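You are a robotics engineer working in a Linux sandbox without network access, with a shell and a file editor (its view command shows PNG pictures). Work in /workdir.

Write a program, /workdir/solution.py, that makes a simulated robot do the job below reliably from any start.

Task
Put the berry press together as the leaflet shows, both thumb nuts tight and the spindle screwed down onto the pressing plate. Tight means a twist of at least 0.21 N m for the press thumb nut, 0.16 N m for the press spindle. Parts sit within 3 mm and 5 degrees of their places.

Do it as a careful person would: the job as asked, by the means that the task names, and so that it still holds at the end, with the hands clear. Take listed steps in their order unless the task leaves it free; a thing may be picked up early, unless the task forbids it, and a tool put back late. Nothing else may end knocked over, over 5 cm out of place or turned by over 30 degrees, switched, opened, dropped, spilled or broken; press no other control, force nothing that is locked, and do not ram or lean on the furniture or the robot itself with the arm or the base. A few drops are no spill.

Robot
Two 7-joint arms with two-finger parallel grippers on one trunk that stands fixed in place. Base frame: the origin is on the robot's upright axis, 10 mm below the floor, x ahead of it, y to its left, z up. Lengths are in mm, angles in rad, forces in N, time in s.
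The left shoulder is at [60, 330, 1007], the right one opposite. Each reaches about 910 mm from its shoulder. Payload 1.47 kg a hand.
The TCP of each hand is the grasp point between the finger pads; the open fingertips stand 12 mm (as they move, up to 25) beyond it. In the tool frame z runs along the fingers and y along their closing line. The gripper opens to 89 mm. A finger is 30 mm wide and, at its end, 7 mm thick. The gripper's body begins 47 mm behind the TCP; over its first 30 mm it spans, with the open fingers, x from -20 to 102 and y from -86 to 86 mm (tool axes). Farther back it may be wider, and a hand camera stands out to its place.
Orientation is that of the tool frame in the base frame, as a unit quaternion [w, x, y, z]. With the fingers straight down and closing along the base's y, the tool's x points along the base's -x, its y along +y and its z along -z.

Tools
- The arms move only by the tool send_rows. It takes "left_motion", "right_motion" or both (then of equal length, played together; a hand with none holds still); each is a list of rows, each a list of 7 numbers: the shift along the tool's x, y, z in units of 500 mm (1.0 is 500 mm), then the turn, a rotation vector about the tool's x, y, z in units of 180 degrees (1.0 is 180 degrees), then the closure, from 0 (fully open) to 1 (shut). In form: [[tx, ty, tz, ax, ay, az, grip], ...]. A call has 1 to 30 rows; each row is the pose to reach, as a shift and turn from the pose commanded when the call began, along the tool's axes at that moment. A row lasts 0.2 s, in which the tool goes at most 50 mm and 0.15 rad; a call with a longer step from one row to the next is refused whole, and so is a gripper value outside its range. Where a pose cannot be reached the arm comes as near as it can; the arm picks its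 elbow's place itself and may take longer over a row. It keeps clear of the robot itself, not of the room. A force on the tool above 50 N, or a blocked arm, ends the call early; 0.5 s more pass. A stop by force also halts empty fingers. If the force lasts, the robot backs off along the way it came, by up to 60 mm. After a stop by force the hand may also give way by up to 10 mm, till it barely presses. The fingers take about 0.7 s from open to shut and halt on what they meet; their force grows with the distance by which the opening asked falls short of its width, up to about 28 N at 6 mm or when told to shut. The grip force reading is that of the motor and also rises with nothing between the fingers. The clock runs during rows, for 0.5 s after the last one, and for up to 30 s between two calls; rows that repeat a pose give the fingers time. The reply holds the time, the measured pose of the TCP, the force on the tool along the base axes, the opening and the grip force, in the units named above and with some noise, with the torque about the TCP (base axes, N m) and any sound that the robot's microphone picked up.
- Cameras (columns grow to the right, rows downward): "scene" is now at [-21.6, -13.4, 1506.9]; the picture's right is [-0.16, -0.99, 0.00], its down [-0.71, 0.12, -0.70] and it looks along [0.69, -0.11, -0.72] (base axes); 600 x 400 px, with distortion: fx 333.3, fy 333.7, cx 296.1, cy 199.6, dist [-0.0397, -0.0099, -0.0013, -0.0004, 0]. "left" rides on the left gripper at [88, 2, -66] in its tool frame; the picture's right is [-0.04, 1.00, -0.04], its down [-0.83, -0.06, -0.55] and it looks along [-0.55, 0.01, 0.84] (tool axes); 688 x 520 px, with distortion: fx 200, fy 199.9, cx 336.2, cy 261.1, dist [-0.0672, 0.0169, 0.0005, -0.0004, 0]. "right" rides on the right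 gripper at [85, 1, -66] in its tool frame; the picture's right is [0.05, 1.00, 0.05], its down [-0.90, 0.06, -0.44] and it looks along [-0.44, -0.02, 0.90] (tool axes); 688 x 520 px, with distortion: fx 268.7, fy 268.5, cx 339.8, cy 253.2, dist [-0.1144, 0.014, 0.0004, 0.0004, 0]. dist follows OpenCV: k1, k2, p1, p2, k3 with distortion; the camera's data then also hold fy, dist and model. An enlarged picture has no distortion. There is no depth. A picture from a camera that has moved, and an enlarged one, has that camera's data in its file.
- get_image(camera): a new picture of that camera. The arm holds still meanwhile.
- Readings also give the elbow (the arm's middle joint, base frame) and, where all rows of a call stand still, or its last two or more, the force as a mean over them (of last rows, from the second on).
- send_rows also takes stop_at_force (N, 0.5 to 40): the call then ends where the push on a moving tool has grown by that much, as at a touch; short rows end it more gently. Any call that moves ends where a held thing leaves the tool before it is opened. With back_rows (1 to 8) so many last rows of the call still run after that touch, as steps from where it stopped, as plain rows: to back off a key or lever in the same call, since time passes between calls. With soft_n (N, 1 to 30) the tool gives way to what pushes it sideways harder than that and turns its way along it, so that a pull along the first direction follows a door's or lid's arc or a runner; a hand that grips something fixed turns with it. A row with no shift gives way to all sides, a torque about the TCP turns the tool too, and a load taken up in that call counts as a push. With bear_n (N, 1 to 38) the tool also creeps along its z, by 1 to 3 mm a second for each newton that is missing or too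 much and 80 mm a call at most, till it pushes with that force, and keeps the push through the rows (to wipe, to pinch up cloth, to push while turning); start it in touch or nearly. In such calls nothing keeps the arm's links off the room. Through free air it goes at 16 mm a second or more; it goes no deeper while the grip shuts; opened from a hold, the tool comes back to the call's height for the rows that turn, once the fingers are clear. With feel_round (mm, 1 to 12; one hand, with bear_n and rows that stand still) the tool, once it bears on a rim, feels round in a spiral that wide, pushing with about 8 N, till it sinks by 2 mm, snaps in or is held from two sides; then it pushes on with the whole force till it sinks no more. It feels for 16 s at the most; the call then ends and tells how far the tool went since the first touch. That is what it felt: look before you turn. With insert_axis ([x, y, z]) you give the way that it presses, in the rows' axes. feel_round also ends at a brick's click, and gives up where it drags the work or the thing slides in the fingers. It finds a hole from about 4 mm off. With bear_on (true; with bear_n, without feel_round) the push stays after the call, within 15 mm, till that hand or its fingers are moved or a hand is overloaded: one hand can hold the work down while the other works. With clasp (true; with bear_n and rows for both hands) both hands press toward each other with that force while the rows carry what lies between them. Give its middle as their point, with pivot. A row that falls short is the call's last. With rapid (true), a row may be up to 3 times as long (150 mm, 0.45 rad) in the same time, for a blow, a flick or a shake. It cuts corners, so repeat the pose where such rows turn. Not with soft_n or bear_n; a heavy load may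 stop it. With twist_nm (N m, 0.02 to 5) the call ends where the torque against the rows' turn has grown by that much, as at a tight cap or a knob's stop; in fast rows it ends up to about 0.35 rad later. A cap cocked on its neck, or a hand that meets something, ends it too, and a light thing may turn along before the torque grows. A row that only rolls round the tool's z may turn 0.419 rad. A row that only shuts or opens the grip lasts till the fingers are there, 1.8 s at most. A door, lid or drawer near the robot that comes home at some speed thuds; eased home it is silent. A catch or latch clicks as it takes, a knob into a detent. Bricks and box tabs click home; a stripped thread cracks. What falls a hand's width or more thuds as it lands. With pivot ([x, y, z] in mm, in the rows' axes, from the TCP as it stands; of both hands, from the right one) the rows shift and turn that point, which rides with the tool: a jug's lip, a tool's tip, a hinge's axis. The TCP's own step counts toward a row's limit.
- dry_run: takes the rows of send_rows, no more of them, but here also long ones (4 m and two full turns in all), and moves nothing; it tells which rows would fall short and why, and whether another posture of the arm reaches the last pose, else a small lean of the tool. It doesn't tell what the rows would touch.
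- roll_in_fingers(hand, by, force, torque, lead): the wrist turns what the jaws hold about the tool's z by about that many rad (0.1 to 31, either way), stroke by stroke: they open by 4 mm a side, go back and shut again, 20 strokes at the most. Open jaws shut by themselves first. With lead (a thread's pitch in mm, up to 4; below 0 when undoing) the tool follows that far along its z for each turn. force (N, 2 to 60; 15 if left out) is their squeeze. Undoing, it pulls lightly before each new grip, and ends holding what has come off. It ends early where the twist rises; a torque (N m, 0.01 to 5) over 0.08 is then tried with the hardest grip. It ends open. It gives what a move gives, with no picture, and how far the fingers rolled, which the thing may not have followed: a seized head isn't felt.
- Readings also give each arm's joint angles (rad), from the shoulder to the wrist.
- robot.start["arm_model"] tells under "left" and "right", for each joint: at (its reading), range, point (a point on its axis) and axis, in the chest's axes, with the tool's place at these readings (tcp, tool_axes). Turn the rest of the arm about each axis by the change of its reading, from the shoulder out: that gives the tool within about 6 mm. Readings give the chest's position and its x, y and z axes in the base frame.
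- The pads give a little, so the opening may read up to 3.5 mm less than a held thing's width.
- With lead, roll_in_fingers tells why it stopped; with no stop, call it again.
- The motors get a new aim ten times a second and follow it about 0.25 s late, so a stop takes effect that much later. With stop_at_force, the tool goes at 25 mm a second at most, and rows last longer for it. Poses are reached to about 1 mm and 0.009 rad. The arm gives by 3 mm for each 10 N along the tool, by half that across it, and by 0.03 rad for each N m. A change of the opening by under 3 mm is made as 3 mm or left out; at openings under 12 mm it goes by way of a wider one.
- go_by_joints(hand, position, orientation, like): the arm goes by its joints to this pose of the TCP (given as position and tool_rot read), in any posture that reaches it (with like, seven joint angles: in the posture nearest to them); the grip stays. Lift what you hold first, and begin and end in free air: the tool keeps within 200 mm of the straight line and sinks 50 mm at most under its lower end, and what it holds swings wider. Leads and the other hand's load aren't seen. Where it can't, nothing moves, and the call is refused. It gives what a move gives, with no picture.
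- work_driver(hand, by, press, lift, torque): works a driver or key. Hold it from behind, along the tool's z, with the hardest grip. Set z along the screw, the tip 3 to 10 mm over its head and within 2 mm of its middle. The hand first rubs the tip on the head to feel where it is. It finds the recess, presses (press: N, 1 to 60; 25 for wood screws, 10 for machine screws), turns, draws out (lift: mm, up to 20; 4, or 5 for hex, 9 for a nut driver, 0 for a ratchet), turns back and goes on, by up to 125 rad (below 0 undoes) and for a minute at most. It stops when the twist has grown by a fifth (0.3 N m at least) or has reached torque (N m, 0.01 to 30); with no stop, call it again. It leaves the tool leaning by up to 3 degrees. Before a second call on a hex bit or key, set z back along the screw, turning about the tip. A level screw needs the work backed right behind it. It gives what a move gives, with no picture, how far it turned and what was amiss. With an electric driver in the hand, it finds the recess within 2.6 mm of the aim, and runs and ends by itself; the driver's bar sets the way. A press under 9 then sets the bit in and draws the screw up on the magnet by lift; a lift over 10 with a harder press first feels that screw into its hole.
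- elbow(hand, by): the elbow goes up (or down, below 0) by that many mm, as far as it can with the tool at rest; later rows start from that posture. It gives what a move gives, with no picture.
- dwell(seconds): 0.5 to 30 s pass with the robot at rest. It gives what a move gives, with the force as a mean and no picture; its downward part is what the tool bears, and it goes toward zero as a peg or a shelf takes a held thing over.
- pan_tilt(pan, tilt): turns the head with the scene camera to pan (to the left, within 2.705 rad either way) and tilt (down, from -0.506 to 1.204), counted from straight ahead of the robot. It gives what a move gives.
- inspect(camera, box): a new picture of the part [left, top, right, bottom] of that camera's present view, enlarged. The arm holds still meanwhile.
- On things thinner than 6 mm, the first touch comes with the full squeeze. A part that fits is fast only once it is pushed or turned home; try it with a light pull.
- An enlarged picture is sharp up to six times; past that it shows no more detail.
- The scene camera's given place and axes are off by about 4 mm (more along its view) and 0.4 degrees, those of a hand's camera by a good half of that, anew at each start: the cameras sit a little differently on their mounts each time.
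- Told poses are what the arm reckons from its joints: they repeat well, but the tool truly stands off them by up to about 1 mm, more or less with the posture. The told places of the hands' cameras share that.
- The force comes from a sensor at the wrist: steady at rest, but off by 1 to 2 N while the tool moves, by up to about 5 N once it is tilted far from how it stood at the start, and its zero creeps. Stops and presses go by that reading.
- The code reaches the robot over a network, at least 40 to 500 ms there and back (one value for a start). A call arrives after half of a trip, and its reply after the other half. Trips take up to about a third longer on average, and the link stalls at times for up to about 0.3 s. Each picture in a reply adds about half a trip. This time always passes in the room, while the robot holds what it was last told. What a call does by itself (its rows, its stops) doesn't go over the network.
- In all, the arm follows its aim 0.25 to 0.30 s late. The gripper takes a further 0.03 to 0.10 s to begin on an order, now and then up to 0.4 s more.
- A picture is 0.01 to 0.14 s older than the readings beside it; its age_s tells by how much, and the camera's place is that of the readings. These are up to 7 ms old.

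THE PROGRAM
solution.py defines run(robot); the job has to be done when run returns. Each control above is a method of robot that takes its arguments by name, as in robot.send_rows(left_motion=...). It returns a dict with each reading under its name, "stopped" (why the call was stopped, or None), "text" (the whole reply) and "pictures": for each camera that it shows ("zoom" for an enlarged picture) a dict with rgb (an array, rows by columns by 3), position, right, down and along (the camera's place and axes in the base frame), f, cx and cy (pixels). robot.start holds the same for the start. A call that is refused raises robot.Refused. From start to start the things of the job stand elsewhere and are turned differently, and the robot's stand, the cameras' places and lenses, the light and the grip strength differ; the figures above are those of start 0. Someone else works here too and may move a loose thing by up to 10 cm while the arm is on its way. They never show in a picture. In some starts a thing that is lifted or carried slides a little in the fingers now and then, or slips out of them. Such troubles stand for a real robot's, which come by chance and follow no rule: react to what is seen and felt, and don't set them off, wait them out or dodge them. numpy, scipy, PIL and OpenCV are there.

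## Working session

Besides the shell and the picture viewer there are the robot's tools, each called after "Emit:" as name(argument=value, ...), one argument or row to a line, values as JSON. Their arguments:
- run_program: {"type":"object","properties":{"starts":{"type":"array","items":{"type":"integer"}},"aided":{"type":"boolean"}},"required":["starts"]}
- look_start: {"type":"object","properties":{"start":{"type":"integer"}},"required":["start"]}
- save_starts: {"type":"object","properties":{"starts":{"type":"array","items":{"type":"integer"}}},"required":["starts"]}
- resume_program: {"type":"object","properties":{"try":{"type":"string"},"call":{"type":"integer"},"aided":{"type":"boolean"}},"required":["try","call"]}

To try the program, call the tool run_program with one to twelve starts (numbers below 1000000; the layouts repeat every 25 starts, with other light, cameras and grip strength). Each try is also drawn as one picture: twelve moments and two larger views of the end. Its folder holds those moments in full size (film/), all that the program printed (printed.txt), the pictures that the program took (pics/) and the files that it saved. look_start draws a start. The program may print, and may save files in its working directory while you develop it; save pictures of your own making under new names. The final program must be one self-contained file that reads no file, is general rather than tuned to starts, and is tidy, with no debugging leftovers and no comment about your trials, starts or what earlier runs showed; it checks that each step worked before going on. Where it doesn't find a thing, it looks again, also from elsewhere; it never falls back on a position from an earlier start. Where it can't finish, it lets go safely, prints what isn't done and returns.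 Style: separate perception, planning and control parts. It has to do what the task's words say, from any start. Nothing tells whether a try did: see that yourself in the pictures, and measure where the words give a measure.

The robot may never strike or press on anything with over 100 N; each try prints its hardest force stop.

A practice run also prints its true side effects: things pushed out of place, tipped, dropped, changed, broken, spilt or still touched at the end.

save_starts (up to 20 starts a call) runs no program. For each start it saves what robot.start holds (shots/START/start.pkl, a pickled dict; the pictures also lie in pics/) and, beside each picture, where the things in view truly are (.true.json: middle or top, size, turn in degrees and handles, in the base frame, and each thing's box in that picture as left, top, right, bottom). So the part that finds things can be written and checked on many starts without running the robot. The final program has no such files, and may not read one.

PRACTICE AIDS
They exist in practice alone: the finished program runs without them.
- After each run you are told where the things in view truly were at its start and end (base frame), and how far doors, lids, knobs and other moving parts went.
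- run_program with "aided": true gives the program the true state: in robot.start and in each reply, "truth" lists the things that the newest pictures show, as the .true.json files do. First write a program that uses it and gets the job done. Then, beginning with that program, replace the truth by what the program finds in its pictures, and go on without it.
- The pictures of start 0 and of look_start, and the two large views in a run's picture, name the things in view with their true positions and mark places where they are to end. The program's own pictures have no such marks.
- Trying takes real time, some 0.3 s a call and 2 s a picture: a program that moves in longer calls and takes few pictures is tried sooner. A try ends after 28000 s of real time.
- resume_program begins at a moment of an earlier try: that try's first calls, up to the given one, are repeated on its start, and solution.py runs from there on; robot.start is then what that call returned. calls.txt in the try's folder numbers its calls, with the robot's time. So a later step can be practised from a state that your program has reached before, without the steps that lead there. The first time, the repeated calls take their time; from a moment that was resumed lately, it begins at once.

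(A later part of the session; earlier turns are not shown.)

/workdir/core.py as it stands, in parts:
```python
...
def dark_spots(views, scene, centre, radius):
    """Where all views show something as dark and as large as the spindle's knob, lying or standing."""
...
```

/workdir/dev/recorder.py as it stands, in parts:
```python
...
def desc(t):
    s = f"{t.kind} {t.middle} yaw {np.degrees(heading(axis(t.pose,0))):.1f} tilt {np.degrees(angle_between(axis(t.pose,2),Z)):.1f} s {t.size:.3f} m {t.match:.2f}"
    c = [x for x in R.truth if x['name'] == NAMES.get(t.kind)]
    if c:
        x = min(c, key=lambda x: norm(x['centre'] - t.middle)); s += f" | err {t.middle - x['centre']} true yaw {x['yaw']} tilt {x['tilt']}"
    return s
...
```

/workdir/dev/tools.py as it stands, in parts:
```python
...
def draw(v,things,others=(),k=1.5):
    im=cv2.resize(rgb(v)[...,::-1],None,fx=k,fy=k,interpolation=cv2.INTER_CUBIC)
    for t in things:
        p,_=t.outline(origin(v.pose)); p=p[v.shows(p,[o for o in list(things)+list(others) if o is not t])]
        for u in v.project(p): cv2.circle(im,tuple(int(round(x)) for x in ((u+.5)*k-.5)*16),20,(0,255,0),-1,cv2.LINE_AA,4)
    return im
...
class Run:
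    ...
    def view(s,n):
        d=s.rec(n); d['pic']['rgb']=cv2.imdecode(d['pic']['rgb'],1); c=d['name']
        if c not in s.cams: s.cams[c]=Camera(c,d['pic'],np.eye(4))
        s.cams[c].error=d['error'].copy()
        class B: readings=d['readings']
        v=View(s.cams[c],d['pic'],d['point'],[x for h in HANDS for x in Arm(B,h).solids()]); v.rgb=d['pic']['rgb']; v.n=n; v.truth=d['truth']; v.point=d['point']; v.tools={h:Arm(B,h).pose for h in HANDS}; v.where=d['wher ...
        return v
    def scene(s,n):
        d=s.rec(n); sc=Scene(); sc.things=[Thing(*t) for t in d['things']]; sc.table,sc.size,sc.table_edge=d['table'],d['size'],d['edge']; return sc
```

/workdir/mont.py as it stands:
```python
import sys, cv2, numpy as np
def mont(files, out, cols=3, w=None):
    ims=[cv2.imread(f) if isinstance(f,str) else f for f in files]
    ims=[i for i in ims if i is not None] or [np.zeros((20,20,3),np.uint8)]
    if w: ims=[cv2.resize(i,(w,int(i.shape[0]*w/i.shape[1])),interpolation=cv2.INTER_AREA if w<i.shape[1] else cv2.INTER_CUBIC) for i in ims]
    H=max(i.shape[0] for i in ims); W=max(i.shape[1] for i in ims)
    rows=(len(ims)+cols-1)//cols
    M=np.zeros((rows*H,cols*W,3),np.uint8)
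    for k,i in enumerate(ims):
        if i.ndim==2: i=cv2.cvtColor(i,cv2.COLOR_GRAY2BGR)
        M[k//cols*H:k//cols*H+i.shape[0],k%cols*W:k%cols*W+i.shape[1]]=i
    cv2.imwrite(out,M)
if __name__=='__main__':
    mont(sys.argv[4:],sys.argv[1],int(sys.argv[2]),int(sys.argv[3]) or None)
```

Emit:
run_program(
  starts=[0,3,5,10,11],
  aided=true,
)

```text
start 0: the program ran to its end; ended at 175 s after 77 calls; force stops 0; side effects: none; picture: runs/019_start0/film.png
truly, at the start (base frame, mm): press pan middle [842.0, -128.0, 850.0], turned -103.0 degrees; basket stave middle [590.0, 188.0, 811.0], turned 89.0 degrees; basket stave middle [588.0, 104.0, 811.0], turned 89.0 degrees; basket stave middle [634.0, 187.0, 811.0], turned 89.0 degrees; basket stave middle [632.0, 103.0, 811.0], turned 89.0 degrees; basket stave middle [679.0, 186.0, 811.0], turned -91.0 degrees; basket stave middle [677.0, 102.0, 811.0], turned -91.0 degrees; basket stave middle [724.0, 185.0, 811.0], turned -91.0 degrees; basket stave middle [722.0, 101.0, 811.0], turned -91.0 degrees; basket hoop middle [715.0, -503.0, 772.0], turned -91.0 degrees; pressing plate middle [759.0, -320.0, 813.0], turned 143.0 degrees; press beam middle [599.0, -409.0, 785.0], turned -109.0 degrees; press thumb nut middle [591.0, 275.0, 770.0], turned -139.0 degrees; press thumb nut middle [597.0, 335.0, 758.0], turned -88.0 degrees; press spindle middle [656.0, 309.0, 772.0], turned 106.0 degrees
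truly, at the end (base frame, mm): press pan middle [601.0, -96.0, 850.0], turned -99.0 degrees; basket stave middle [590.0, 188.0, 811.0], turned 89.0 degrees; basket stave middle [588.0, 104.0, 811.0], turned 89.0 degrees; basket stave middle [634.0, 187.0, 811.0], turned 89.0 degrees; basket stave middle [632.0, 103.0, 811.0], turned 89.0 degrees; basket stave middle [679.0, 186.0, 811.0], turned -91.0 degrees; basket stave middle [677.0, 102.0, 811.0], turned -91.0 degrees; basket stave middle [724.0, 185.0, 811.0], turned -91.0 degrees; basket stave middle [722.0, 101.0, 811.0], turned -91.0 degrees; basket hoop middle [715.0, -503.0, 772.0], turned -91.0 degrees; pressing plate middle [759.0, -320.0, 813.0], turned 143.0 degrees; press beam middle [599.0, -409.0, 785.0], turned -109.0 degrees; press thumb nut middle [591.0, 275.0, 770.0], turned -139.0 degrees; press thumb nut middle [597.0, 335.0, 758.0], turned -88.0 degrees; press spindle middle [656.0, 309.0, 772.0], turned 106.0 degrees; stave board middle [689.0, 171.0, 773.0], turned -91.0 degrees
real 180s cpu 30s

start 3: the program ran to its end; ended at 177 s after 76 calls; force stops 0; side effects: none; picture: runs/019_start3/film.png
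truly, at the start (base frame, mm): press pan middle [738.0, -233.0, 831.0], turned -87.0 degrees; basket stave middle [550.0, 76.0, 792.0], turned 89.0 degrees; basket stave middle [548.0, -8.0, 792.0], turned 89.0 degrees; basket stave middle [595.0, 75.0, 792.0], turned -90.0 degrees; basket stave middle [593.0, -9.0, 792.0], turned 89.0 degrees; basket stave middle [639.0, 74.0, 792.0], turned -91.0 degrees; basket stave middle [637.0, -10.0, 792.0], turned -91.0 degrees; basket stave middle [683.0, 73.0, 792.0], turned -91.0 degrees; basket stave middle [682.0, -11.0, 792.0], turned -91.0 degrees; basket hoop middle [652.0, -586.0, 753.0], turned -94.0 degrees; pressing plate middle [666.0, -435.0, 793.0], turned -94.0 degrees; press beam middle [523.0, -499.0, 766.0], turned 88.0 degrees; press thumb nut middle [577.0, 251.0, 739.0], turned 173.0 degrees; press thumb nut middle [642.0, 243.0, 739.0], turned 105.0 degrees; press spindle middle [535.0, 163.0, 754.0], turned 149.0 degrees; hoop board middle [615.0, -517.0, 742.0], turned -94.0 degrees
truly, at the end (base frame, mm): press pan middle [571.0, -203.0, 831.0], turned -101.0 degrees; basket stave middle [550.0, 76.0, 792.0], turned 89.0 degrees; basket stave middle [548.0, -8.0, 792.0], turned 89.0 degrees; basket stave middle [595.0, 75.0, 792.0], turned -90.0 degrees; basket stave middle [593.0, -9.0, 792.0], turned 89.0 degrees; basket stave middle [639.0, 74.0, 792.0], turned -91.0 degrees; basket stave middle [637.0, -10.0, 792.0], turned -91.0 degrees; basket stave middle [683.0, 73.0, 792.0], turned -91.0 degrees; basket stave middle [682.0, -11.0, 792.0], turned -91.0 degrees; basket hoop middle [652.0, -586.0, 753.0], turned -94.0 degrees; pressing plate middle [666.0, -435.0, 793.0], turned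 -94.0 degrees; press beam middle [523.0, -499.0, 766.0], turned 88.0 degrees; press thumb nut middle [577.0, 251.0, 739.0], turned 173.0 degrees; press thumb nut middle [642.0, 243.0, 739.0], turned 105.0 degrees; press spindle middle [535.0, 163.0, 754.0], turned 149.0 degrees; stave board middle [649.0, 59.0, 754.0], turned -91.0 degrees
real 184s cpu 31s

start 5: the program ran to its end; ended at 176 s after 77 calls; force stops 0; side effects: none; picture: runs/019_start5/film.png
truly, at the start (base frame, mm): press pan middle [756.0, -295.0, 836.0], turned -101.0 degrees; basket stave middle [603.0, 76.0, 799.0], turned 76.0 degrees; basket stave middle [584.0, -2.0, 799.0], turned 76.0 degrees; basket stave middle [645.0, 66.0, 799.0], turned 76.0 degrees; basket stave middle [625.0, -12.0, 799.0], turned -105.0 degrees; basket stave middle [686.0, 55.0, 799.0], turned -104.0 degrees; basket stave middle [667.0, -23.0, 799.0], turned -104.0 degrees; basket stave middle [727.0, 45.0, 799.0], turned -104.0 degrees; basket stave middle [708.0, -33.0, 799.0], turned -104.0 degrees; basket hoop middle [551.0, -628.0, 762.0], turned -108.0 degrees; pressing plate middle [630.0, -510.0, 801.0], turned -124.0 degrees; press beam middle [447.0, -528.0, 775.0], turned -125.0 degrees; press thumb nut middle [704.0, 207.0, 748.0], turned 149.0 degrees; press thumb nut middle [619.0, 232.0, 748.0], turned -48.0 degrees; press spindle middle [829.0, 182.0, 756.0], turned 15.0 degrees; hoop board middle [533.0, -547.0, 752.0], turned -108.0 degrees
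truly, at the end (base frame, mm): press pan middle [553.0, -190.0, 836.0], turned -120.0 degrees; basket stave middle [603.0, 76.0, 799.0], turned 76.0 degrees; basket stave middle [584.0, -2.0, 799.0], turned 76.0 degrees; basket stave middle [645.0, 66.0, 799.0], turned 76.0 degrees; basket stave middle [625.0, -12.0, 799.0], turned -105.0 degrees; basket stave middle [686.0, 55.0, 799.0], turned -104.0 degrees; basket stave middle [667.0, -23.0, 799.0], turned -104.0 degrees; basket stave middle [727.0, 45.0, 799.0], turned -104.0 degrees; basket stave middle [708.0, -33.0, 799.0], turned -104.0 degrees; basket hoop middle [551.0, -628.0, 762.0], turned -108.0 degrees; pressing plate middle [630.0, -510.0, 801.0], turned -124.0 degrees; press beam middle [447.0, -528.0, 775.0], turned -125.0 degrees; press thumb nut middle [704.0, 207.0, 748.0], turned 149.0 degrees; press thumb nut middle [619.0, 232.0, 748.0], turned -48.0 degrees; press spindle middle [829.0, 182.0, 756.0], turned 15.0 degrees; stave board middle [692.0, 39.0, 763.0], turned -104.0 degrees
real 191s cpu 30s

start 10: the program ran to its end; ended at 182 s after 86 calls; force stops 0; side effects: none; picture: runs/019_start10/film.png
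truly, at the start (base frame, mm): press pan middle [781.0, -39.0, 834.0], turned -72.0 degrees; basket stave middle [548.0, 250.0, 798.0], turned -94.0 degrees; basket stave middle [542.0, 166.0, 798.0], turned 86.0 degrees; basket stave middle [590.0, 247.0, 798.0], turned -94.0 degrees; basket stave middle [584.0, 169.0, 798.0], turned -92.0 degrees; basket stave middle [631.0, 244.0, 798.0], turned -94.0 degrees; basket stave middle [625.0, 166.0, 798.0], turned -94.0 degrees; basket stave middle [673.0, 241.0, 798.0], turned -94.0 degrees; basket stave middle [667.0, 162.0, 798.0], turned -94.0 degrees; basket hoop middle [736.0, -407.0, 761.0], turned -84.0 degrees; pressing plate middle [708.0, -268.0, 798.0], turned 106.0 degrees; press beam middle [589.0, -349.0, 770.0], turned 81.0 degrees; press thumb nut middle [537.0, 384.0, 748.0], turned -77.0 degrees; press thumb nut middle [520.0, 305.0, 750.0], turned -80.0 degrees; press spindle middle [689.0, 427.0, 756.0], turned -90.0 degrees; stave board middle [639.0, 229.0, 762.0], turned -94.0 degrees
truly, at the end (base frame, mm): press pan middle [586.0, -58.0, 834.0], turned -84.0 degrees; basket stave middle [548.0, 250.0, 798.0], turned -94.0 degrees; basket stave middle [542.0, 166.0, 798.0], turned 86.0 degrees; basket stave middle [590.0, 247.0, 798.0], turned -94.0 degrees; basket stave middle [584.0, 169.0, 798.0], turned -92.0 degrees; basket stave middle [631.0, 244.0, 798.0], turned -94.0 degrees; basket stave middle [625.0, 166.0, 798.0], turned -94.0 degrees; basket stave middle [673.0, 241.0, 798.0], turned -94.0 degrees; basket stave middle [667.0, 162.0, 798.0], turned -94.0 degrees; basket hoop middle [736.0, -407.0, 761.0], turned -84.0 degrees; pressing plate middle [708.0, -268.0, 798.0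], turned 106.0 degrees; press beam middle [589.0, -349.0, 770.0], turned 81.0 degrees; press thumb nut middle [537.0, 384.0, 748.0], turned -77.0 degrees; press thumb nut middle [520.0, 305.0, 750.0], turned -80.0 degrees; press spindle middle [689.0, 427.0, 756.0], turned -90.0 degrees; stave board middle [639.0, 229.0, 762.0], turned -94.0 degrees
not found: spindle, nut
real 204s cpu 36s

start 11: the program ran to its end; ended at 232 s after 102 calls; force stops 0; side effects: none; picture: runs/019_start11/film.png
truly, at the start (base frame, mm): press pan middle [809.0, -279.0, 837.0], turned -93.0 degrees; basket stave middle [575.0, 47.0, 799.0], turned 84.0 degrees; basket stave middle [566.0, -34.0, 799.0], turned 84.0 degrees; basket stave middle [618.0, 42.0, 799.0], turned 84.0 degrees; basket stave middle [609.0, -38.0, 799.0], turned 84.0 degrees; basket stave middle [660.0, 37.0, 799.0], turned -96.0 degrees; basket stave middle [651.0, -43.0, 799.0], turned -96.0 degrees; basket stave middle [703.0, 32.0, 799.0], turned -96.0 degrees; basket stave middle [694.0, -48.0, 799.0], turned -96.0 degrees; basket hoop middle [634.0, -641.0, 761.0], turned -96.0 degrees; pressing plate middle [656.0, -471.0, 800.0], turned -96.0 degrees; press beam middle [493.0, -557.0, 770.0], turned -122.0 degrees; press thumb nut middle [658.0, 88.0, 759.0], turned -177.0 degrees; press thumb nut middle [571.0, 179.0, 748.0], turned -149.0 degrees; press spindle middle [642.0, 230.0, 756.0], turned -83.0 degrees; stave board middle [668.0, 22.0, 763.0], turned -96.0 degrees
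truly, at the end (base frame, mm): press pan middle [559.0, -218.0, 837.0], turned -107.0 degrees; basket stave middle [575.0, 47.0, 799.0], turned 84.0 degrees; basket stave middle [566.0, -34.0, 799.0], turned 84.0 degrees; basket stave middle [618.0, 42.0, 799.0], turned 84.0 degrees; basket stave middle [609.0, -38.0, 799.0], turned 84.0 degrees; basket stave middle [660.0, 37.0, 799.0], turned -96.0 degrees; basket stave middle [651.0, -43.0, 799.0], turned -96.0 degrees; basket stave middle [703.0, 32.0, 799.0], turned -96.0 degrees; basket stave middle [694.0, -48.0, 799.0], turned -96.0 degrees; basket hoop middle [634.0, -641.0, 761.0], turned -96.0 degrees; pressing plate middle [656.0, -471.0, 800.0], turned -96.0 degrees; press beam middle [493.0, -557.0, 770.0], turned -122.0 degrees; press thumb nut middle [658.0, 88.0, 759.0], turned -177.0 degrees; press thumb nut middle [571.0, 179.0, 748.0], turned -149.0 degrees; press spindle middle [642.0, 230.0, 756.0], turned -83.0 degrees; stave board middle [668.0, 22.0, 763.0], turned -96.0 degrees
not found: spindle
real 237s cpu 37s
```

```bash
cd /workdir; grep -h -B1 "off aim" runs/019_start{0,11}/log.txt | cut -c1-200; grep -h "\['" runs/019_start*/log.txt | cut -c1-400 | head; grep -h go_by runs/019_start{0,5}/log.txt | cut -c1-20,190-400
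```

```text
[38 104s]     send_rows right 14  [490.3, -78.0, 805.1] F [6.7, -2.9, 0.6] gap 23.5 j567 [-0.297, 0.492, 0.965]   
[38 104s]       off aim [ 5.3 -3.8  1.6] [-0.  -0.5 -0.9]
[39 106s]     send_rows right 2  [490.3, -78.0, 805.1] F [0.1, 0.0, 0.2] gap 49.7 j567 [-0.297, 0.492, 0.965]   
[39 106s]       off aim [ 5.3 -3.8  1.6] [-0.  -0.5 -0.9]
--
[58 141s]     send_rows left 8  [543.7, -47.2, 1090.4] F [0.3, 0.1, -0.5] gap 88.8 j567 [0.508, 1.197, -0.298]   
[58 141s]       off aim [-0.1  1.   1.8] [-0.4 -0.2 -0.1]
--
[4 14s]     send_rows right 11  [698.2, -362.9, 1052.6] F [-1.6, -2.7, -0.1] gap 88.7 j567 [0.494, 0.948, 0.009]   
[4 14s]       off aim [ 1.1 -0.8 -1.7] [-0.2  0.3 -0.1]
--
[6 16s]     send_rows right 7  [723.7, -283.5, 1076.9] F [-0.2, -0.7, -0.4] gap 88.7 j567 [-0.065, 1.185, 0.045]   
[6 16s]       off aim [ 1.1 -1.6 -2.2] [-0.2  0.5 -0.4]
--
[8 19s]     send_rows right 7  [684.6, -210.0, 1045.9] F [-0.5, -0.8, -0.1] gap 88.7 j567 [-0.592, 0.97, 0.065]   
[8 19s]       off aim [ 1.4 -1.9 -2.5] [-0.3  0.3 -0.1]
--
[30 68s]     send_rows right 9  [696.8, -274.7, 846.0] F [0.2, -0.6, -0.1] gap 49.9 j567 [-0.222, 0.766, 0.293]   
[30 68s]       off aim [-0.2 -1.9 -2.5] [-0.3  0.4 -0.1]
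[31 72s]     send_rows right 16 {'stop_at_force': 8} [707.0, -275.5, 786.3] F [0.1, -0.7, 0.4] gap 49.9 j567 [-0.248, 0.665, 0.311]   
[31 72s]       off aim [-0.4 -2.1 -3.1] [-0.3  0.4 -0.1]
[32 73s]     send_rows right 2  [707.0, -274.0, 786.8] F [0.5, 2.6, -0.1] gap 22.3 j567 [-0.248, 0.665, 0.309]   
[32 73s]       off aim [-0.4 -0.6 -2.6] [-0.2  0.2  0. ]
--
[51 124s]     send_rows left 6  [496.7, -210.9, 847.0] F [0.4, 0.7, 0.4] gap 49.9 j567 [0.969, 1.206, 0.262]   
[51 124s]       off aim [ 2.1  1.  -0.9] [ 0.5 -0.1  0.1]
--
[55 137s]     send_rows left 8  [461.7, -188.5, 791.0] F [3.5, 0.8, -4.1] gap 22.9 j567 [1.044, 1.035, 0.131]   
[55 137s]       off aim [ 3.7  2.8 -3.5] [ 0.3 -0.4  0.2]
[56 139s]     send_rows left 2  [461.7, -188.5, 791.0] F [0.2, 0.1, 0.2] gap 50.5 j567 [1.044, 1.035, 0.131]   
[56 139s]       off aim [ 3.7  2.8 -3.5] [ 0.4 -0.4  0.3]
[57 140s]     send_rows left 2  [449.8, -187.3, 852.2] F [0.5, -0.3, 0.6] gap 50.5 j567 [0.979, 1.119, 0.152]   
[57 140s]       off aim [ 1.7  0.9 -1.3] [-0.1 -0.2  0.3]
--
[75 177s]     send_rows left 5  [403.4, -220.0, 1023.7] F [0.6, 0.1, 0.0] gap 88.3 j567 [0.131, 0.922, 0.668]   
[75 177s]       off aim [ 2.5 -0.4 -1.1] [ 0.  -0.1  0.3]
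[1 3s]     go_by_joi4965804477916]} [399.8, 499.6, 1077.2] F [-0.3, -0.7, 0.0] gap 88.8 j567 [0.286, 1.637, 0.733]   
[2 7s]     go_by_joi12264965804477916]} [400.2, -500.1, 1077.0] F [-0.1, 0.1, 0.2] gap 88.8 j567 [0.288, 1.639, 0.731]   
[1 3s]     go_by_joi4965804477916]} [399.7, 499.9, 1077.4] F [0.0, 0.7, 0.2] gap 88.8 j567 [0.297, 1.646, 0.724]   
[2 8s]     go_by_joi12264965804477916]} [399.8, -500.5, 1076.4] F [-0.4, 0.4, 0.1] gap 88.8 j567 [0.295, 1.637, 0.728]   
```

```bash
cd /workdir; for s in 0 3 5 10 11; do echo == $s; awk '/calibrate$/{f=1} f' runs/019_start$s/log.txt | grep -v "send_rows\|look \|off aim" | sed 's/ s 0\.[0-9]*//; s/^ *//; s/true yaw//' | cut -c1-130;  grep -h -A1 "edge\| leaflet \[[0-9]*\]" runs/019_start$s/log.txt | grep -v "send_\|search"; done
```

```text
== 0
[64 150s] fit 0.2s [48, 50, 52, 57, 59, 61, 64]
pan [601.2 -96.7 864.5] yaw -9.5 tilt 0.1 m 0.82 | err [ 0.2 -0.7 14.5]  -99.0 tilt 0
cam scene [-0.1 -1.   2.8] [2.8 2.5 3.2]
cam right [-0.3  0.4  0.8] [-0.9 -1.   1.9]
cam left [ 0.9  3.2 -2.1] [-0.2  2.1  0.7]
[71 163s] search 1.3s rack [67, 69, 71]
rack [689.  170.4 772. ] yaw -1.5 tilt 0.4 m 0.57 | err [-0.  -0.6 -1. ]  -91.0 tilt 0
[71 163s] search 0.8s stave [67, 69, 71]
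stave [677.1  99.8 810.7] yaw -91.1 tilt 1.0 m 0.78 | err [ 0.1 -2.2 -0.3]  -91.0 tilt 0
stave [722.   98.7 810.2] yaw -90.8 tilt 1.0 m 0.72 | err [-0.  -2.3 -0.8]  -91.0 tilt 0
stave [679.5 183.8 810.5] yaw -91.6 tilt 0.9 m 0.71 | err [ 0.5 -2.2 -0.5]  -91.0 tilt 0
stave [724.3 183.7 809.5] yaw -91.2 tilt 0.4 m 0.70 | err [ 0.3 -1.3 -1.5]  -91.0 tilt 0
stave [589.8 187.4 814.1] yaw -91.8 tilt 0.6 m 0.69 | err [-0.2 -0.6  3.1]  89.0 tilt 0
stave [632.2 101.  813.5] yaw 87.6 tilt 1.1 m 0.68 | err [ 0.2 -2.   2.5]  89.0 tilt 0
stave [587.8 103.2 813.9] yaw -92.1 tilt 0.8 m 0.68 | err [-0.2 -0.8  2.9]  89.0 tilt 0
stave [635.4 185.8 812.3] yaw -91.8 tilt 0.4 m 0.66 | err [ 1.4 -1.2  1.3]  89.0 tilt 0
[77 174s] search 5.6s spindle [73, 75, 77]
spindle [656.3 307.  771.8] yaw -19.2 tilt 65.0 m 0.56 | err [ 0.3 -2.  -0.2]  106.0 tilt 66
[77 174s] search 1.2s nut [73, 75, 77]
nut [597.6 334.5 756.5] yaw 0.0 tilt 0.9 m 0.75 | err [ 0.6 -0.5 -1.5]  -88.0 tilt 0
nut [590.6 274.4 768.3] yaw -0.0 tilt 0.7 m 0.74 | err [-0.4 -0.6 -1.7]  -139.0 tilt 0
        leaflet [994.7 241.  882.3] yaw -1.9 tilt 0.0 s 0.997 m 0.78
--
[23 54s] find_table_edge 0.1s [516.   51.  746.1] -1.4 0.86
== 3
[63 151s] fit 0.2s [47, 49, 51, 56, 58, 60, 63]
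pan [ 571.4 -202.9  844.8] yaw -11.1 tilt 0.1 m 0.84 | err [ 0.4  0.1 13.8]  -101.0 tilt 0
cam scene [-0.8 -1.4  4.3] [ 5.  -3.3  2.3]
cam right [-0.8 -0.6 -0.2] [-0.7  0.8 -2.1]
cam left [-0.5  1.5 -2.8] [ 4.5 -3.4  1.8]
[70 164s] search 1.4s rack [66, 68, 70]
rack [648.3  59.3 753. ] yaw -1.2 tilt 0.6 m 0.56 | err [-0.7  0.3 -1. ]  -91.0 tilt 0
[70 164s] search 0.8s stave [66, 68, 70]
stave [681.8 -10.8 789. ] yaw -90.6 tilt 0.9 m 0.76 | err [-0.2  0.2 -3. ]  -91.0 tilt 0
stave [637.6  -9.8 790. ] yaw -91.2 tilt 0.4 m 0.75 | err [ 0.6  0.2 -2. ]  -91.0 tilt 0
stave [548.7  -7.7 792.1] yaw -91.6 tilt 0.4 m 0.72 | err [0.7 0.3 0.1]  89.0 tilt 0
stave [638.8  73.9 790.2] yaw -91.3 tilt 1.2 m 0.72 | err [-0.2 -0.1 -1.8]  -91.0 tilt 0
stave [592.9  -9.1 791.9] yaw -91.3 tilt 1.0 m 0.71 | err [-0.1 -0.1 -0.1]  89.0 tilt 0
stave [683.8  73.6 788.8] yaw -90.9 tilt 1.0 m 0.71 | err [ 0.8  0.6 -3.2]  -91.0 tilt 0
stave [550.2  75.8 792.4] yaw 88.1 tilt 0.6 m 0.67 | err [ 0.2 -0.2  0.4]  89.0 tilt 0
stave [594.7  74.9 789.3] yaw -90.0 tilt 1.0 m 0.64 | err [-0.3 -0.1 -2.7]  -90.0 tilt 0
[76 176s] search 6.1s spindle [72, 74, 76]
spindle [536.8 162.2 754.7] yaw 26.6 tilt 66.1 m 0.65 | err [ 1.8 -0.8  0.7]  149.0 tilt 67
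[76 176s] search 1.3s nut [72, 74, 76]
nut [577.2 249.9 738.1] yaw 0.0 tilt 2.4 m 0.72 | err [ 0.2 -1.1 -0.9]  173.0 tilt 0
nut [641.4 242.5 738.2] yaw -0.0 tilt 1.8 m 0.71 | err [-0.6 -0.5 -0.8]  105.0 tilt 0
        leaflet [948.2 109.2 863. ] yaw -6.4 tilt 0.0 s 0.983 m 0.71
--
[23 59s] find_table_edge 0.1s [480.4 -59.4 729.1] -4.0 0.84
== 5
[64 151s] fit 0.2s [48, 50, 52, 57, 59, 61, 64]
pan [ 552.5 -190.1  849.5] yaw -29.9 tilt 0.0 m 0.86 | err [-0.5 -0.1 13.5]  -120.0 tilt 0
cam scene [ 0.5 -0.6  3.2] [-2.2  1.2  2.6]
cam right [-0.2  2.3 -0.2] [0.8 2.2 1.2]
cam left [-0.6 -0.2 -2.3] [ 2.3  0.4 -2.3]
[71 163s] search 1.3s rack [67, 69, 71]
rack [691.6  39.1 761.7] yaw -14.1 tilt 0.2 m 0.63 | err [-0.4  0.1 -1.3]  -104.0 tilt 0
[71 163s] search 0.8s stave [67, 69, 71]
stave [665.9 -22.6 797.4] yaw 76.0 tilt 1.2 m 0.76 | err [-1.1  0.4 -1.6]  -104.0 tilt 0
stave [707.2 -32.9 797.3] yaw 76.1 tilt 1.1 m 0.73 | err [-0.8  0.1 -1.7]  -104.0 tilt 0
stave [603.3  75.8 802.6] yaw 75.5 tilt 0.4 m 0.72 | err [ 0.3 -0.2  3.6]  76.0 tilt 0
stave [685.6  54.1 799.3] yaw 75.6 tilt 0.9 m 0.71 | err [-0.4 -0.9  0.3]  -104.0 tilt 0
stave [726.8  44.8 797.7] yaw 75.9 tilt 1.0 m 0.71 | err [-0.2 -0.2 -1.3]  -104.0 tilt 0
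stave [644.6  64.5 799.4] yaw 76.0 tilt 1.0 m 0.71 | err [-0.4 -1.5  0.4]  76.0 tilt 0
stave [624.5 -12.8 799.3] yaw 74.5 tilt 1.3 m 0.70 | err [-0.5 -0.8  0.3]  -105.0 tilt 0
stave [583.7  -2.  799.3] yaw 75.4 tilt 1.3 m 0.69 | err [-0.3  0.   0.3]  76.0 tilt 0
[77 175s] search 5.6s spindle [73, 75, 77]
spindle [825.9 181.3 758.3] yaw -110.0 tilt 74.7 m 0.63 | err [-3.1 -0.7  2.3]  15.0 tilt 76
[77 175s] search 1.3s nut [73, 75, 77]
nut [703.1 206.  748.9] yaw 0.0 tilt 0.4 m 0.78 | err [-0.9 -1.   0.9]  149.0 tilt 0
nut [619.2 231.3 748.7] yaw -0.0 tilt 0.7 m 0.78 | err [ 0.2 -0.7  0.7]  -48.0 tilt 0
        leaflet [1024.1   30.4  865.1] yaw -15.1 tilt 0.0 s 0.949 m 0.51
--
[23 53s] find_table_edge 0.1s [499.5 -35.8 737.2] -14.4 0.86
== 10
[67 147s] fit 0.2s [53, 55, 57, 60, 62, 64, 67]
pan [587.3 -59.  846. ] yaw 5.8 tilt 0.0 m 0.83 | err [ 1.3 -1.  12. ]  -84.0 tilt 0
cam scene [0.4 0.2 4. ] [-0.3  0.4 -1.1]
cam right [-1.6  1.1 -3.8] [ 0.5  1.8 -1.4]
cam left [-0.8 -0.7  2.8] [1.9 1.4 0.2]
[74 158s] search 1.3s rack [70, 72, 74]
rack [640.8 228.3 760.2] yaw -4.7 tilt 0.3 m 0.61 | err [ 1.8 -0.7 -1.8]  -94.0 tilt 0
[74 158s] search 0.8s stave [70, 72, 74]
stave [626.4 165.2 795.6] yaw 85.7 tilt 0.7 m 0.78 | err [ 1.4 -0.8 -2.4]  -94.0 tilt 0
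stave [633.2 243.1 794.3] yaw 84.9 tilt 1.1 m 0.73 | err [ 2.2 -0.9 -3.7]  -94.0 tilt 0
stave [673.5 239.4 795. ] yaw 85.1 tilt 1.5 m 0.72 | err [ 0.5 -1.6 -3. ]  -94.0 tilt 0
stave [667.2 161.5 794.5] yaw -93.6 tilt 1.5 m 0.71 | err [ 0.2 -0.5 -3.5]  -94.0 tilt 0
stave [544.  166.1 794.6] yaw 84.2 tilt 1.6 m 0.69 | err [ 2.   0.1 -3.4]  86.0 tilt 0
stave [591.1 244.5 796.4] yaw 84.9 tilt 1.1 m 0.68 | err [ 1.1 -2.5 -1.6]  -94.0 tilt 0
stave [584.8 167.8 796.9] yaw 86.4 tilt 1.1 m 0.66 | err [ 0.8 -1.2 -1.1]  -92.0 tilt 0
stave [550.1 249.7 794.5] yaw 85.5 tilt 1.5 m 0.61 | err [ 2.1 -0.3 -3.5]  -94.0 tilt 0
[80 168s] search 5.0s spindle [76, 78, 80]
[80 168s] search 1.7s nut [76, 78, 80]
nut [539.4 383.2 745.5] yaw 0.0 tilt 1.7 m 0.69 | err [ 2.4 -0.8 -2.5]  -77.0 tilt 0
nut [520.5 305.2 746. ] yaw 0.0 tilt 0.9 m 0.40 | err [ 0.5  0.2 -4. ]  -80.0 tilt 25
[86 182s] search 5.1s spindle [82, 84, 86]
[86 182s] search 1.5s nut [82, 84, 86]
nut [716.9 448.8 758.2] yaw 0.0 tilt 0.4 m 0.43 | err [179.9  64.8  10.2]  -77.0 tilt 0
[86 182s] MISHAP not found: spindle, nut
        leaflet [991.4 381.2 863. ] yaw 12.9 tilt 0.0 s 0.914 m 0.55
--
[23 51s] find_table_edge 0.1s [475.4 121.1 742.4] 5.0 0.88
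== 11
[83 191s] fit 0.2s [68, 70, 72, 76, 78, 80, 83]
pan [ 559.7 -219.2  851.5] yaw -16.9 tilt 0.1 m 0.81 | err [ 0.7 -1.2 14.5]  -107.0 tilt 0
cam scene [-0.3 -2.1  0.7] [ 5.4 -5.3  5.1]
cam right [-1.  -0.6  0.4] [ 3.9  1.5 -1.2]
cam left [-0.9  2.8  0. ] [ 2.  -1.1  0.6]
[90 204s] search 1.4s rack [86, 88, 90]
rack [669.   21.9 761.7] yaw -6.4 tilt 0.6 m 0.58 | err [ 1.  -0.1 -1.3]  -96.0 tilt 0
[90 204s] search 1.2s stave [86, 88, 90]
stave [695.8 -49.6 796.8] yaw 84.1 tilt 0.6 m 0.79 | err [ 1.8 -1.6 -2.2]  -96.0 tilt 0
stave [704.7  32.4 797.3] yaw -95.8 tilt 1.1 m 0.73 | err [ 1.7  0.4 -1.7]  -96.0 tilt 0
stave [652.6 -44.8 797.4] yaw 84.2 tilt 1.0 m 0.73 | err [ 1.6 -1.8 -1.6]  -96.0 tilt 0
stave [566.4 -34.6 799.4] yaw 83.3 tilt 0.1 m 0.71 | err [ 0.4 -0.6  0.4]  84.0 tilt 0
stave [609.2 -40.  798.8] yaw -96.4 tilt 1.1 m 0.69 | err [ 0.2 -2.  -0.2]  84.0 tilt 0
stave [661.1  36.3 797.4] yaw -96.6 tilt 1.9 m 0.69 | err [ 1.1 -0.7 -1.6]  -96.0 tilt 0
stave [575.2  46.2 800.1] yaw 82.8 tilt 0.5 m 0.68 | err [ 0.2 -0.8  1.1]  84.0 tilt 0
stave [619.   42.  796.4] yaw 83.2 tilt 1.8 m 0.63 | err [ 1.   0.  -2.6]  84.0 tilt 0
[96 216s] search 5.1s spindle [92, 94, 96]
[96 216s] search 1.2s nut [92, 94, 96]
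nut [570.7 178.3 745.8] yaw -0.0 tilt 0.4 m 0.71 | err [-0.3 -0.7 -2.2]  -149.0 tilt 0
nut [659.2  86.2 757.8] yaw 0.0 tilt 3.2 m 0.69 | err [ 1.2 -1.8 -1.2]  -177.0 tilt 0
[102 232s] search 5.1s spindle [98, 100, 102]
[102 232s] MISHAP not found: spindle
        leaflet [953.4  46.  869.1] yaw -6.2 tilt 0.0 s 0.954 m 0.57
--
[23 53s] find_table_edge 0.1s [483.7 -79.7 740. ] -6.6 0.87
```

```bash
cd /workdir/dev && cat > p3.py <<'EOF'
from tools import *
ims=[]
for name,ns in (('019_start10',(76,78,80)),('019_start11',(92,94,96))):
    r=Run(name); sc=r.scene(ns[-1]); v=[r.view(n) for n in ns]
    print(dark_spots(v,sc,v[0].point,190),[t['centre'] for t in v[1].truth if 'spindle' in t['name']])
    ims+=[draw(x,sc.things,k=1) for x in v]
mont(ims,'../v/a.png',3,620)
EOF
python3 p3.py; ls ../runs/01[123]*/*.jpg | xargs -n1 basename | tr '\n' ' '
```

```text
[array([672.6, 244.3, 767. ], dtype=float32), array([664.6, 176.3, 767. ], dtype=float32)] [[689.0, 427.0, 756.0]]
[array([698.1, -28.7, 768.4], dtype=float32), array([566.1,  -8.7, 768.4], dtype=float32)] [[642.0, 230.0, 756.0]]
001_pre_right.jpg 002_hover_right.jpg 003_v_scene.jpg 004_hover_scene.jpg 005_after_right.jpg 006_pre_right.jpg 007_hover_right.jpg 008_hover_scene.jpg 009_after_right.jpg 010_pre_left.jpg 011_hover_left.jpg 012_hover_scene.jpg 013_after_left.jpg 014_pre_left.jpg 015_hover_left.jpg 016_hover_scene.jpg 017_after_left.jpg 018_pre_left.jpg 019_hover_left.jpg 020_hover_scene.jpg 021_after_left.jpg 022_pre_left.jpg 023_hover_left.jpg 024_hover_scene.jpg 025_after_left.jpg 026_pre_left.jpg 027_hover_left.jpg 028_hover_scene.jpg 029_after_left.jpg 030_pre_left.jpg 031_hover_left.jpg 032_hover_scene.jpg 033_after_left.jpg 001_v_right.jpg 002_grip_right.jpg 003_grip_right.jpg 004_grip_right.jpg 005_grip_right.jpg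 001_hoop_right.jpg 002_v_left.jpg 003_hoopunder_left.jpg 004_hoopunder_left.jpg 005_plate_right.jpg 006_beam_right.jpg 007_beamunder_left.jpg 008_beamunder_left.jpg 009_beamhover_right.jpg 010_v_scene.jpg 011_beamhover_scene.jpg 012_beamon_right.jpg 013_small_left.jpg 014_small_left.jpg 015_small_left.jpg 016_nuthover_left.jpg 017_nuthover_left.jpg 018_nuthover_scene.jpg 019_nuton_left.jpg 
```

View /workdir/v/a.png

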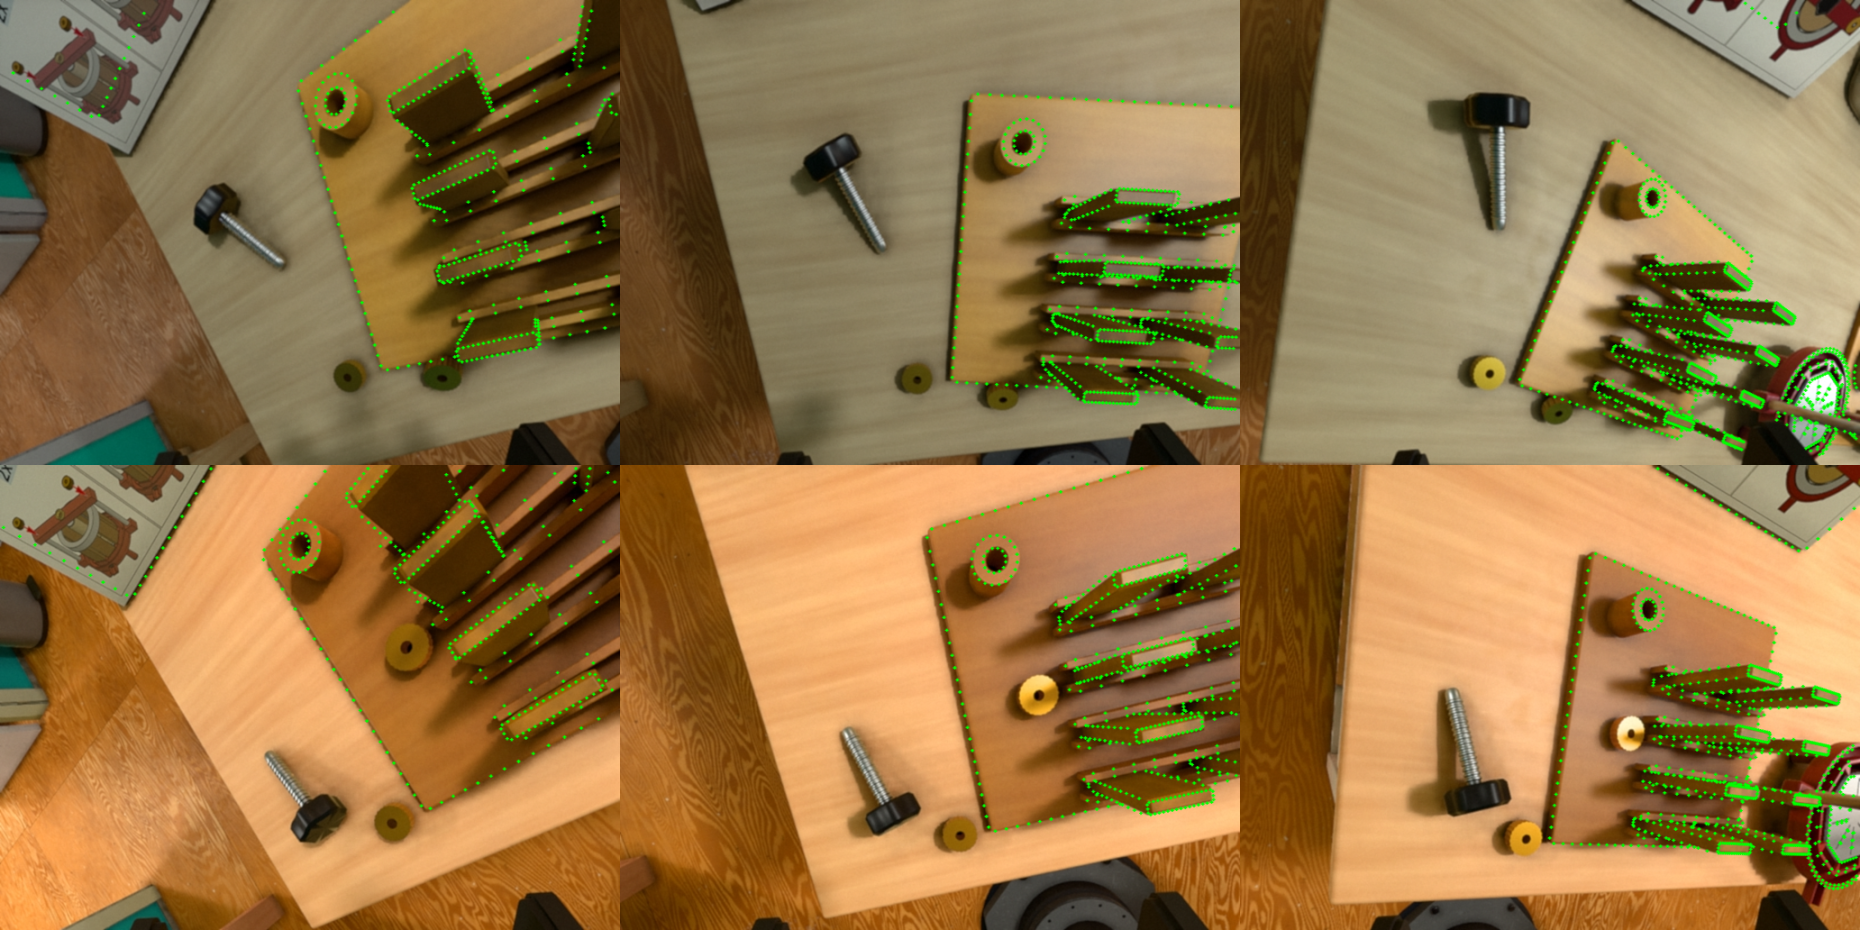

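```bash
cd /workdir && python3 mont.py v/a.png 3 620 runs/015_start2/016_nuthover_scene.jpg runs/015_start2/021_nutdone_scene.jpg runs/015_start2/015_nuthover_left.jpg runs/016_start9/012_spon_right.jpg runs/016_start9/013_spon_right.jpg runs/011_start0/028_hover_scene.jpg
```

```text
(no output)
```

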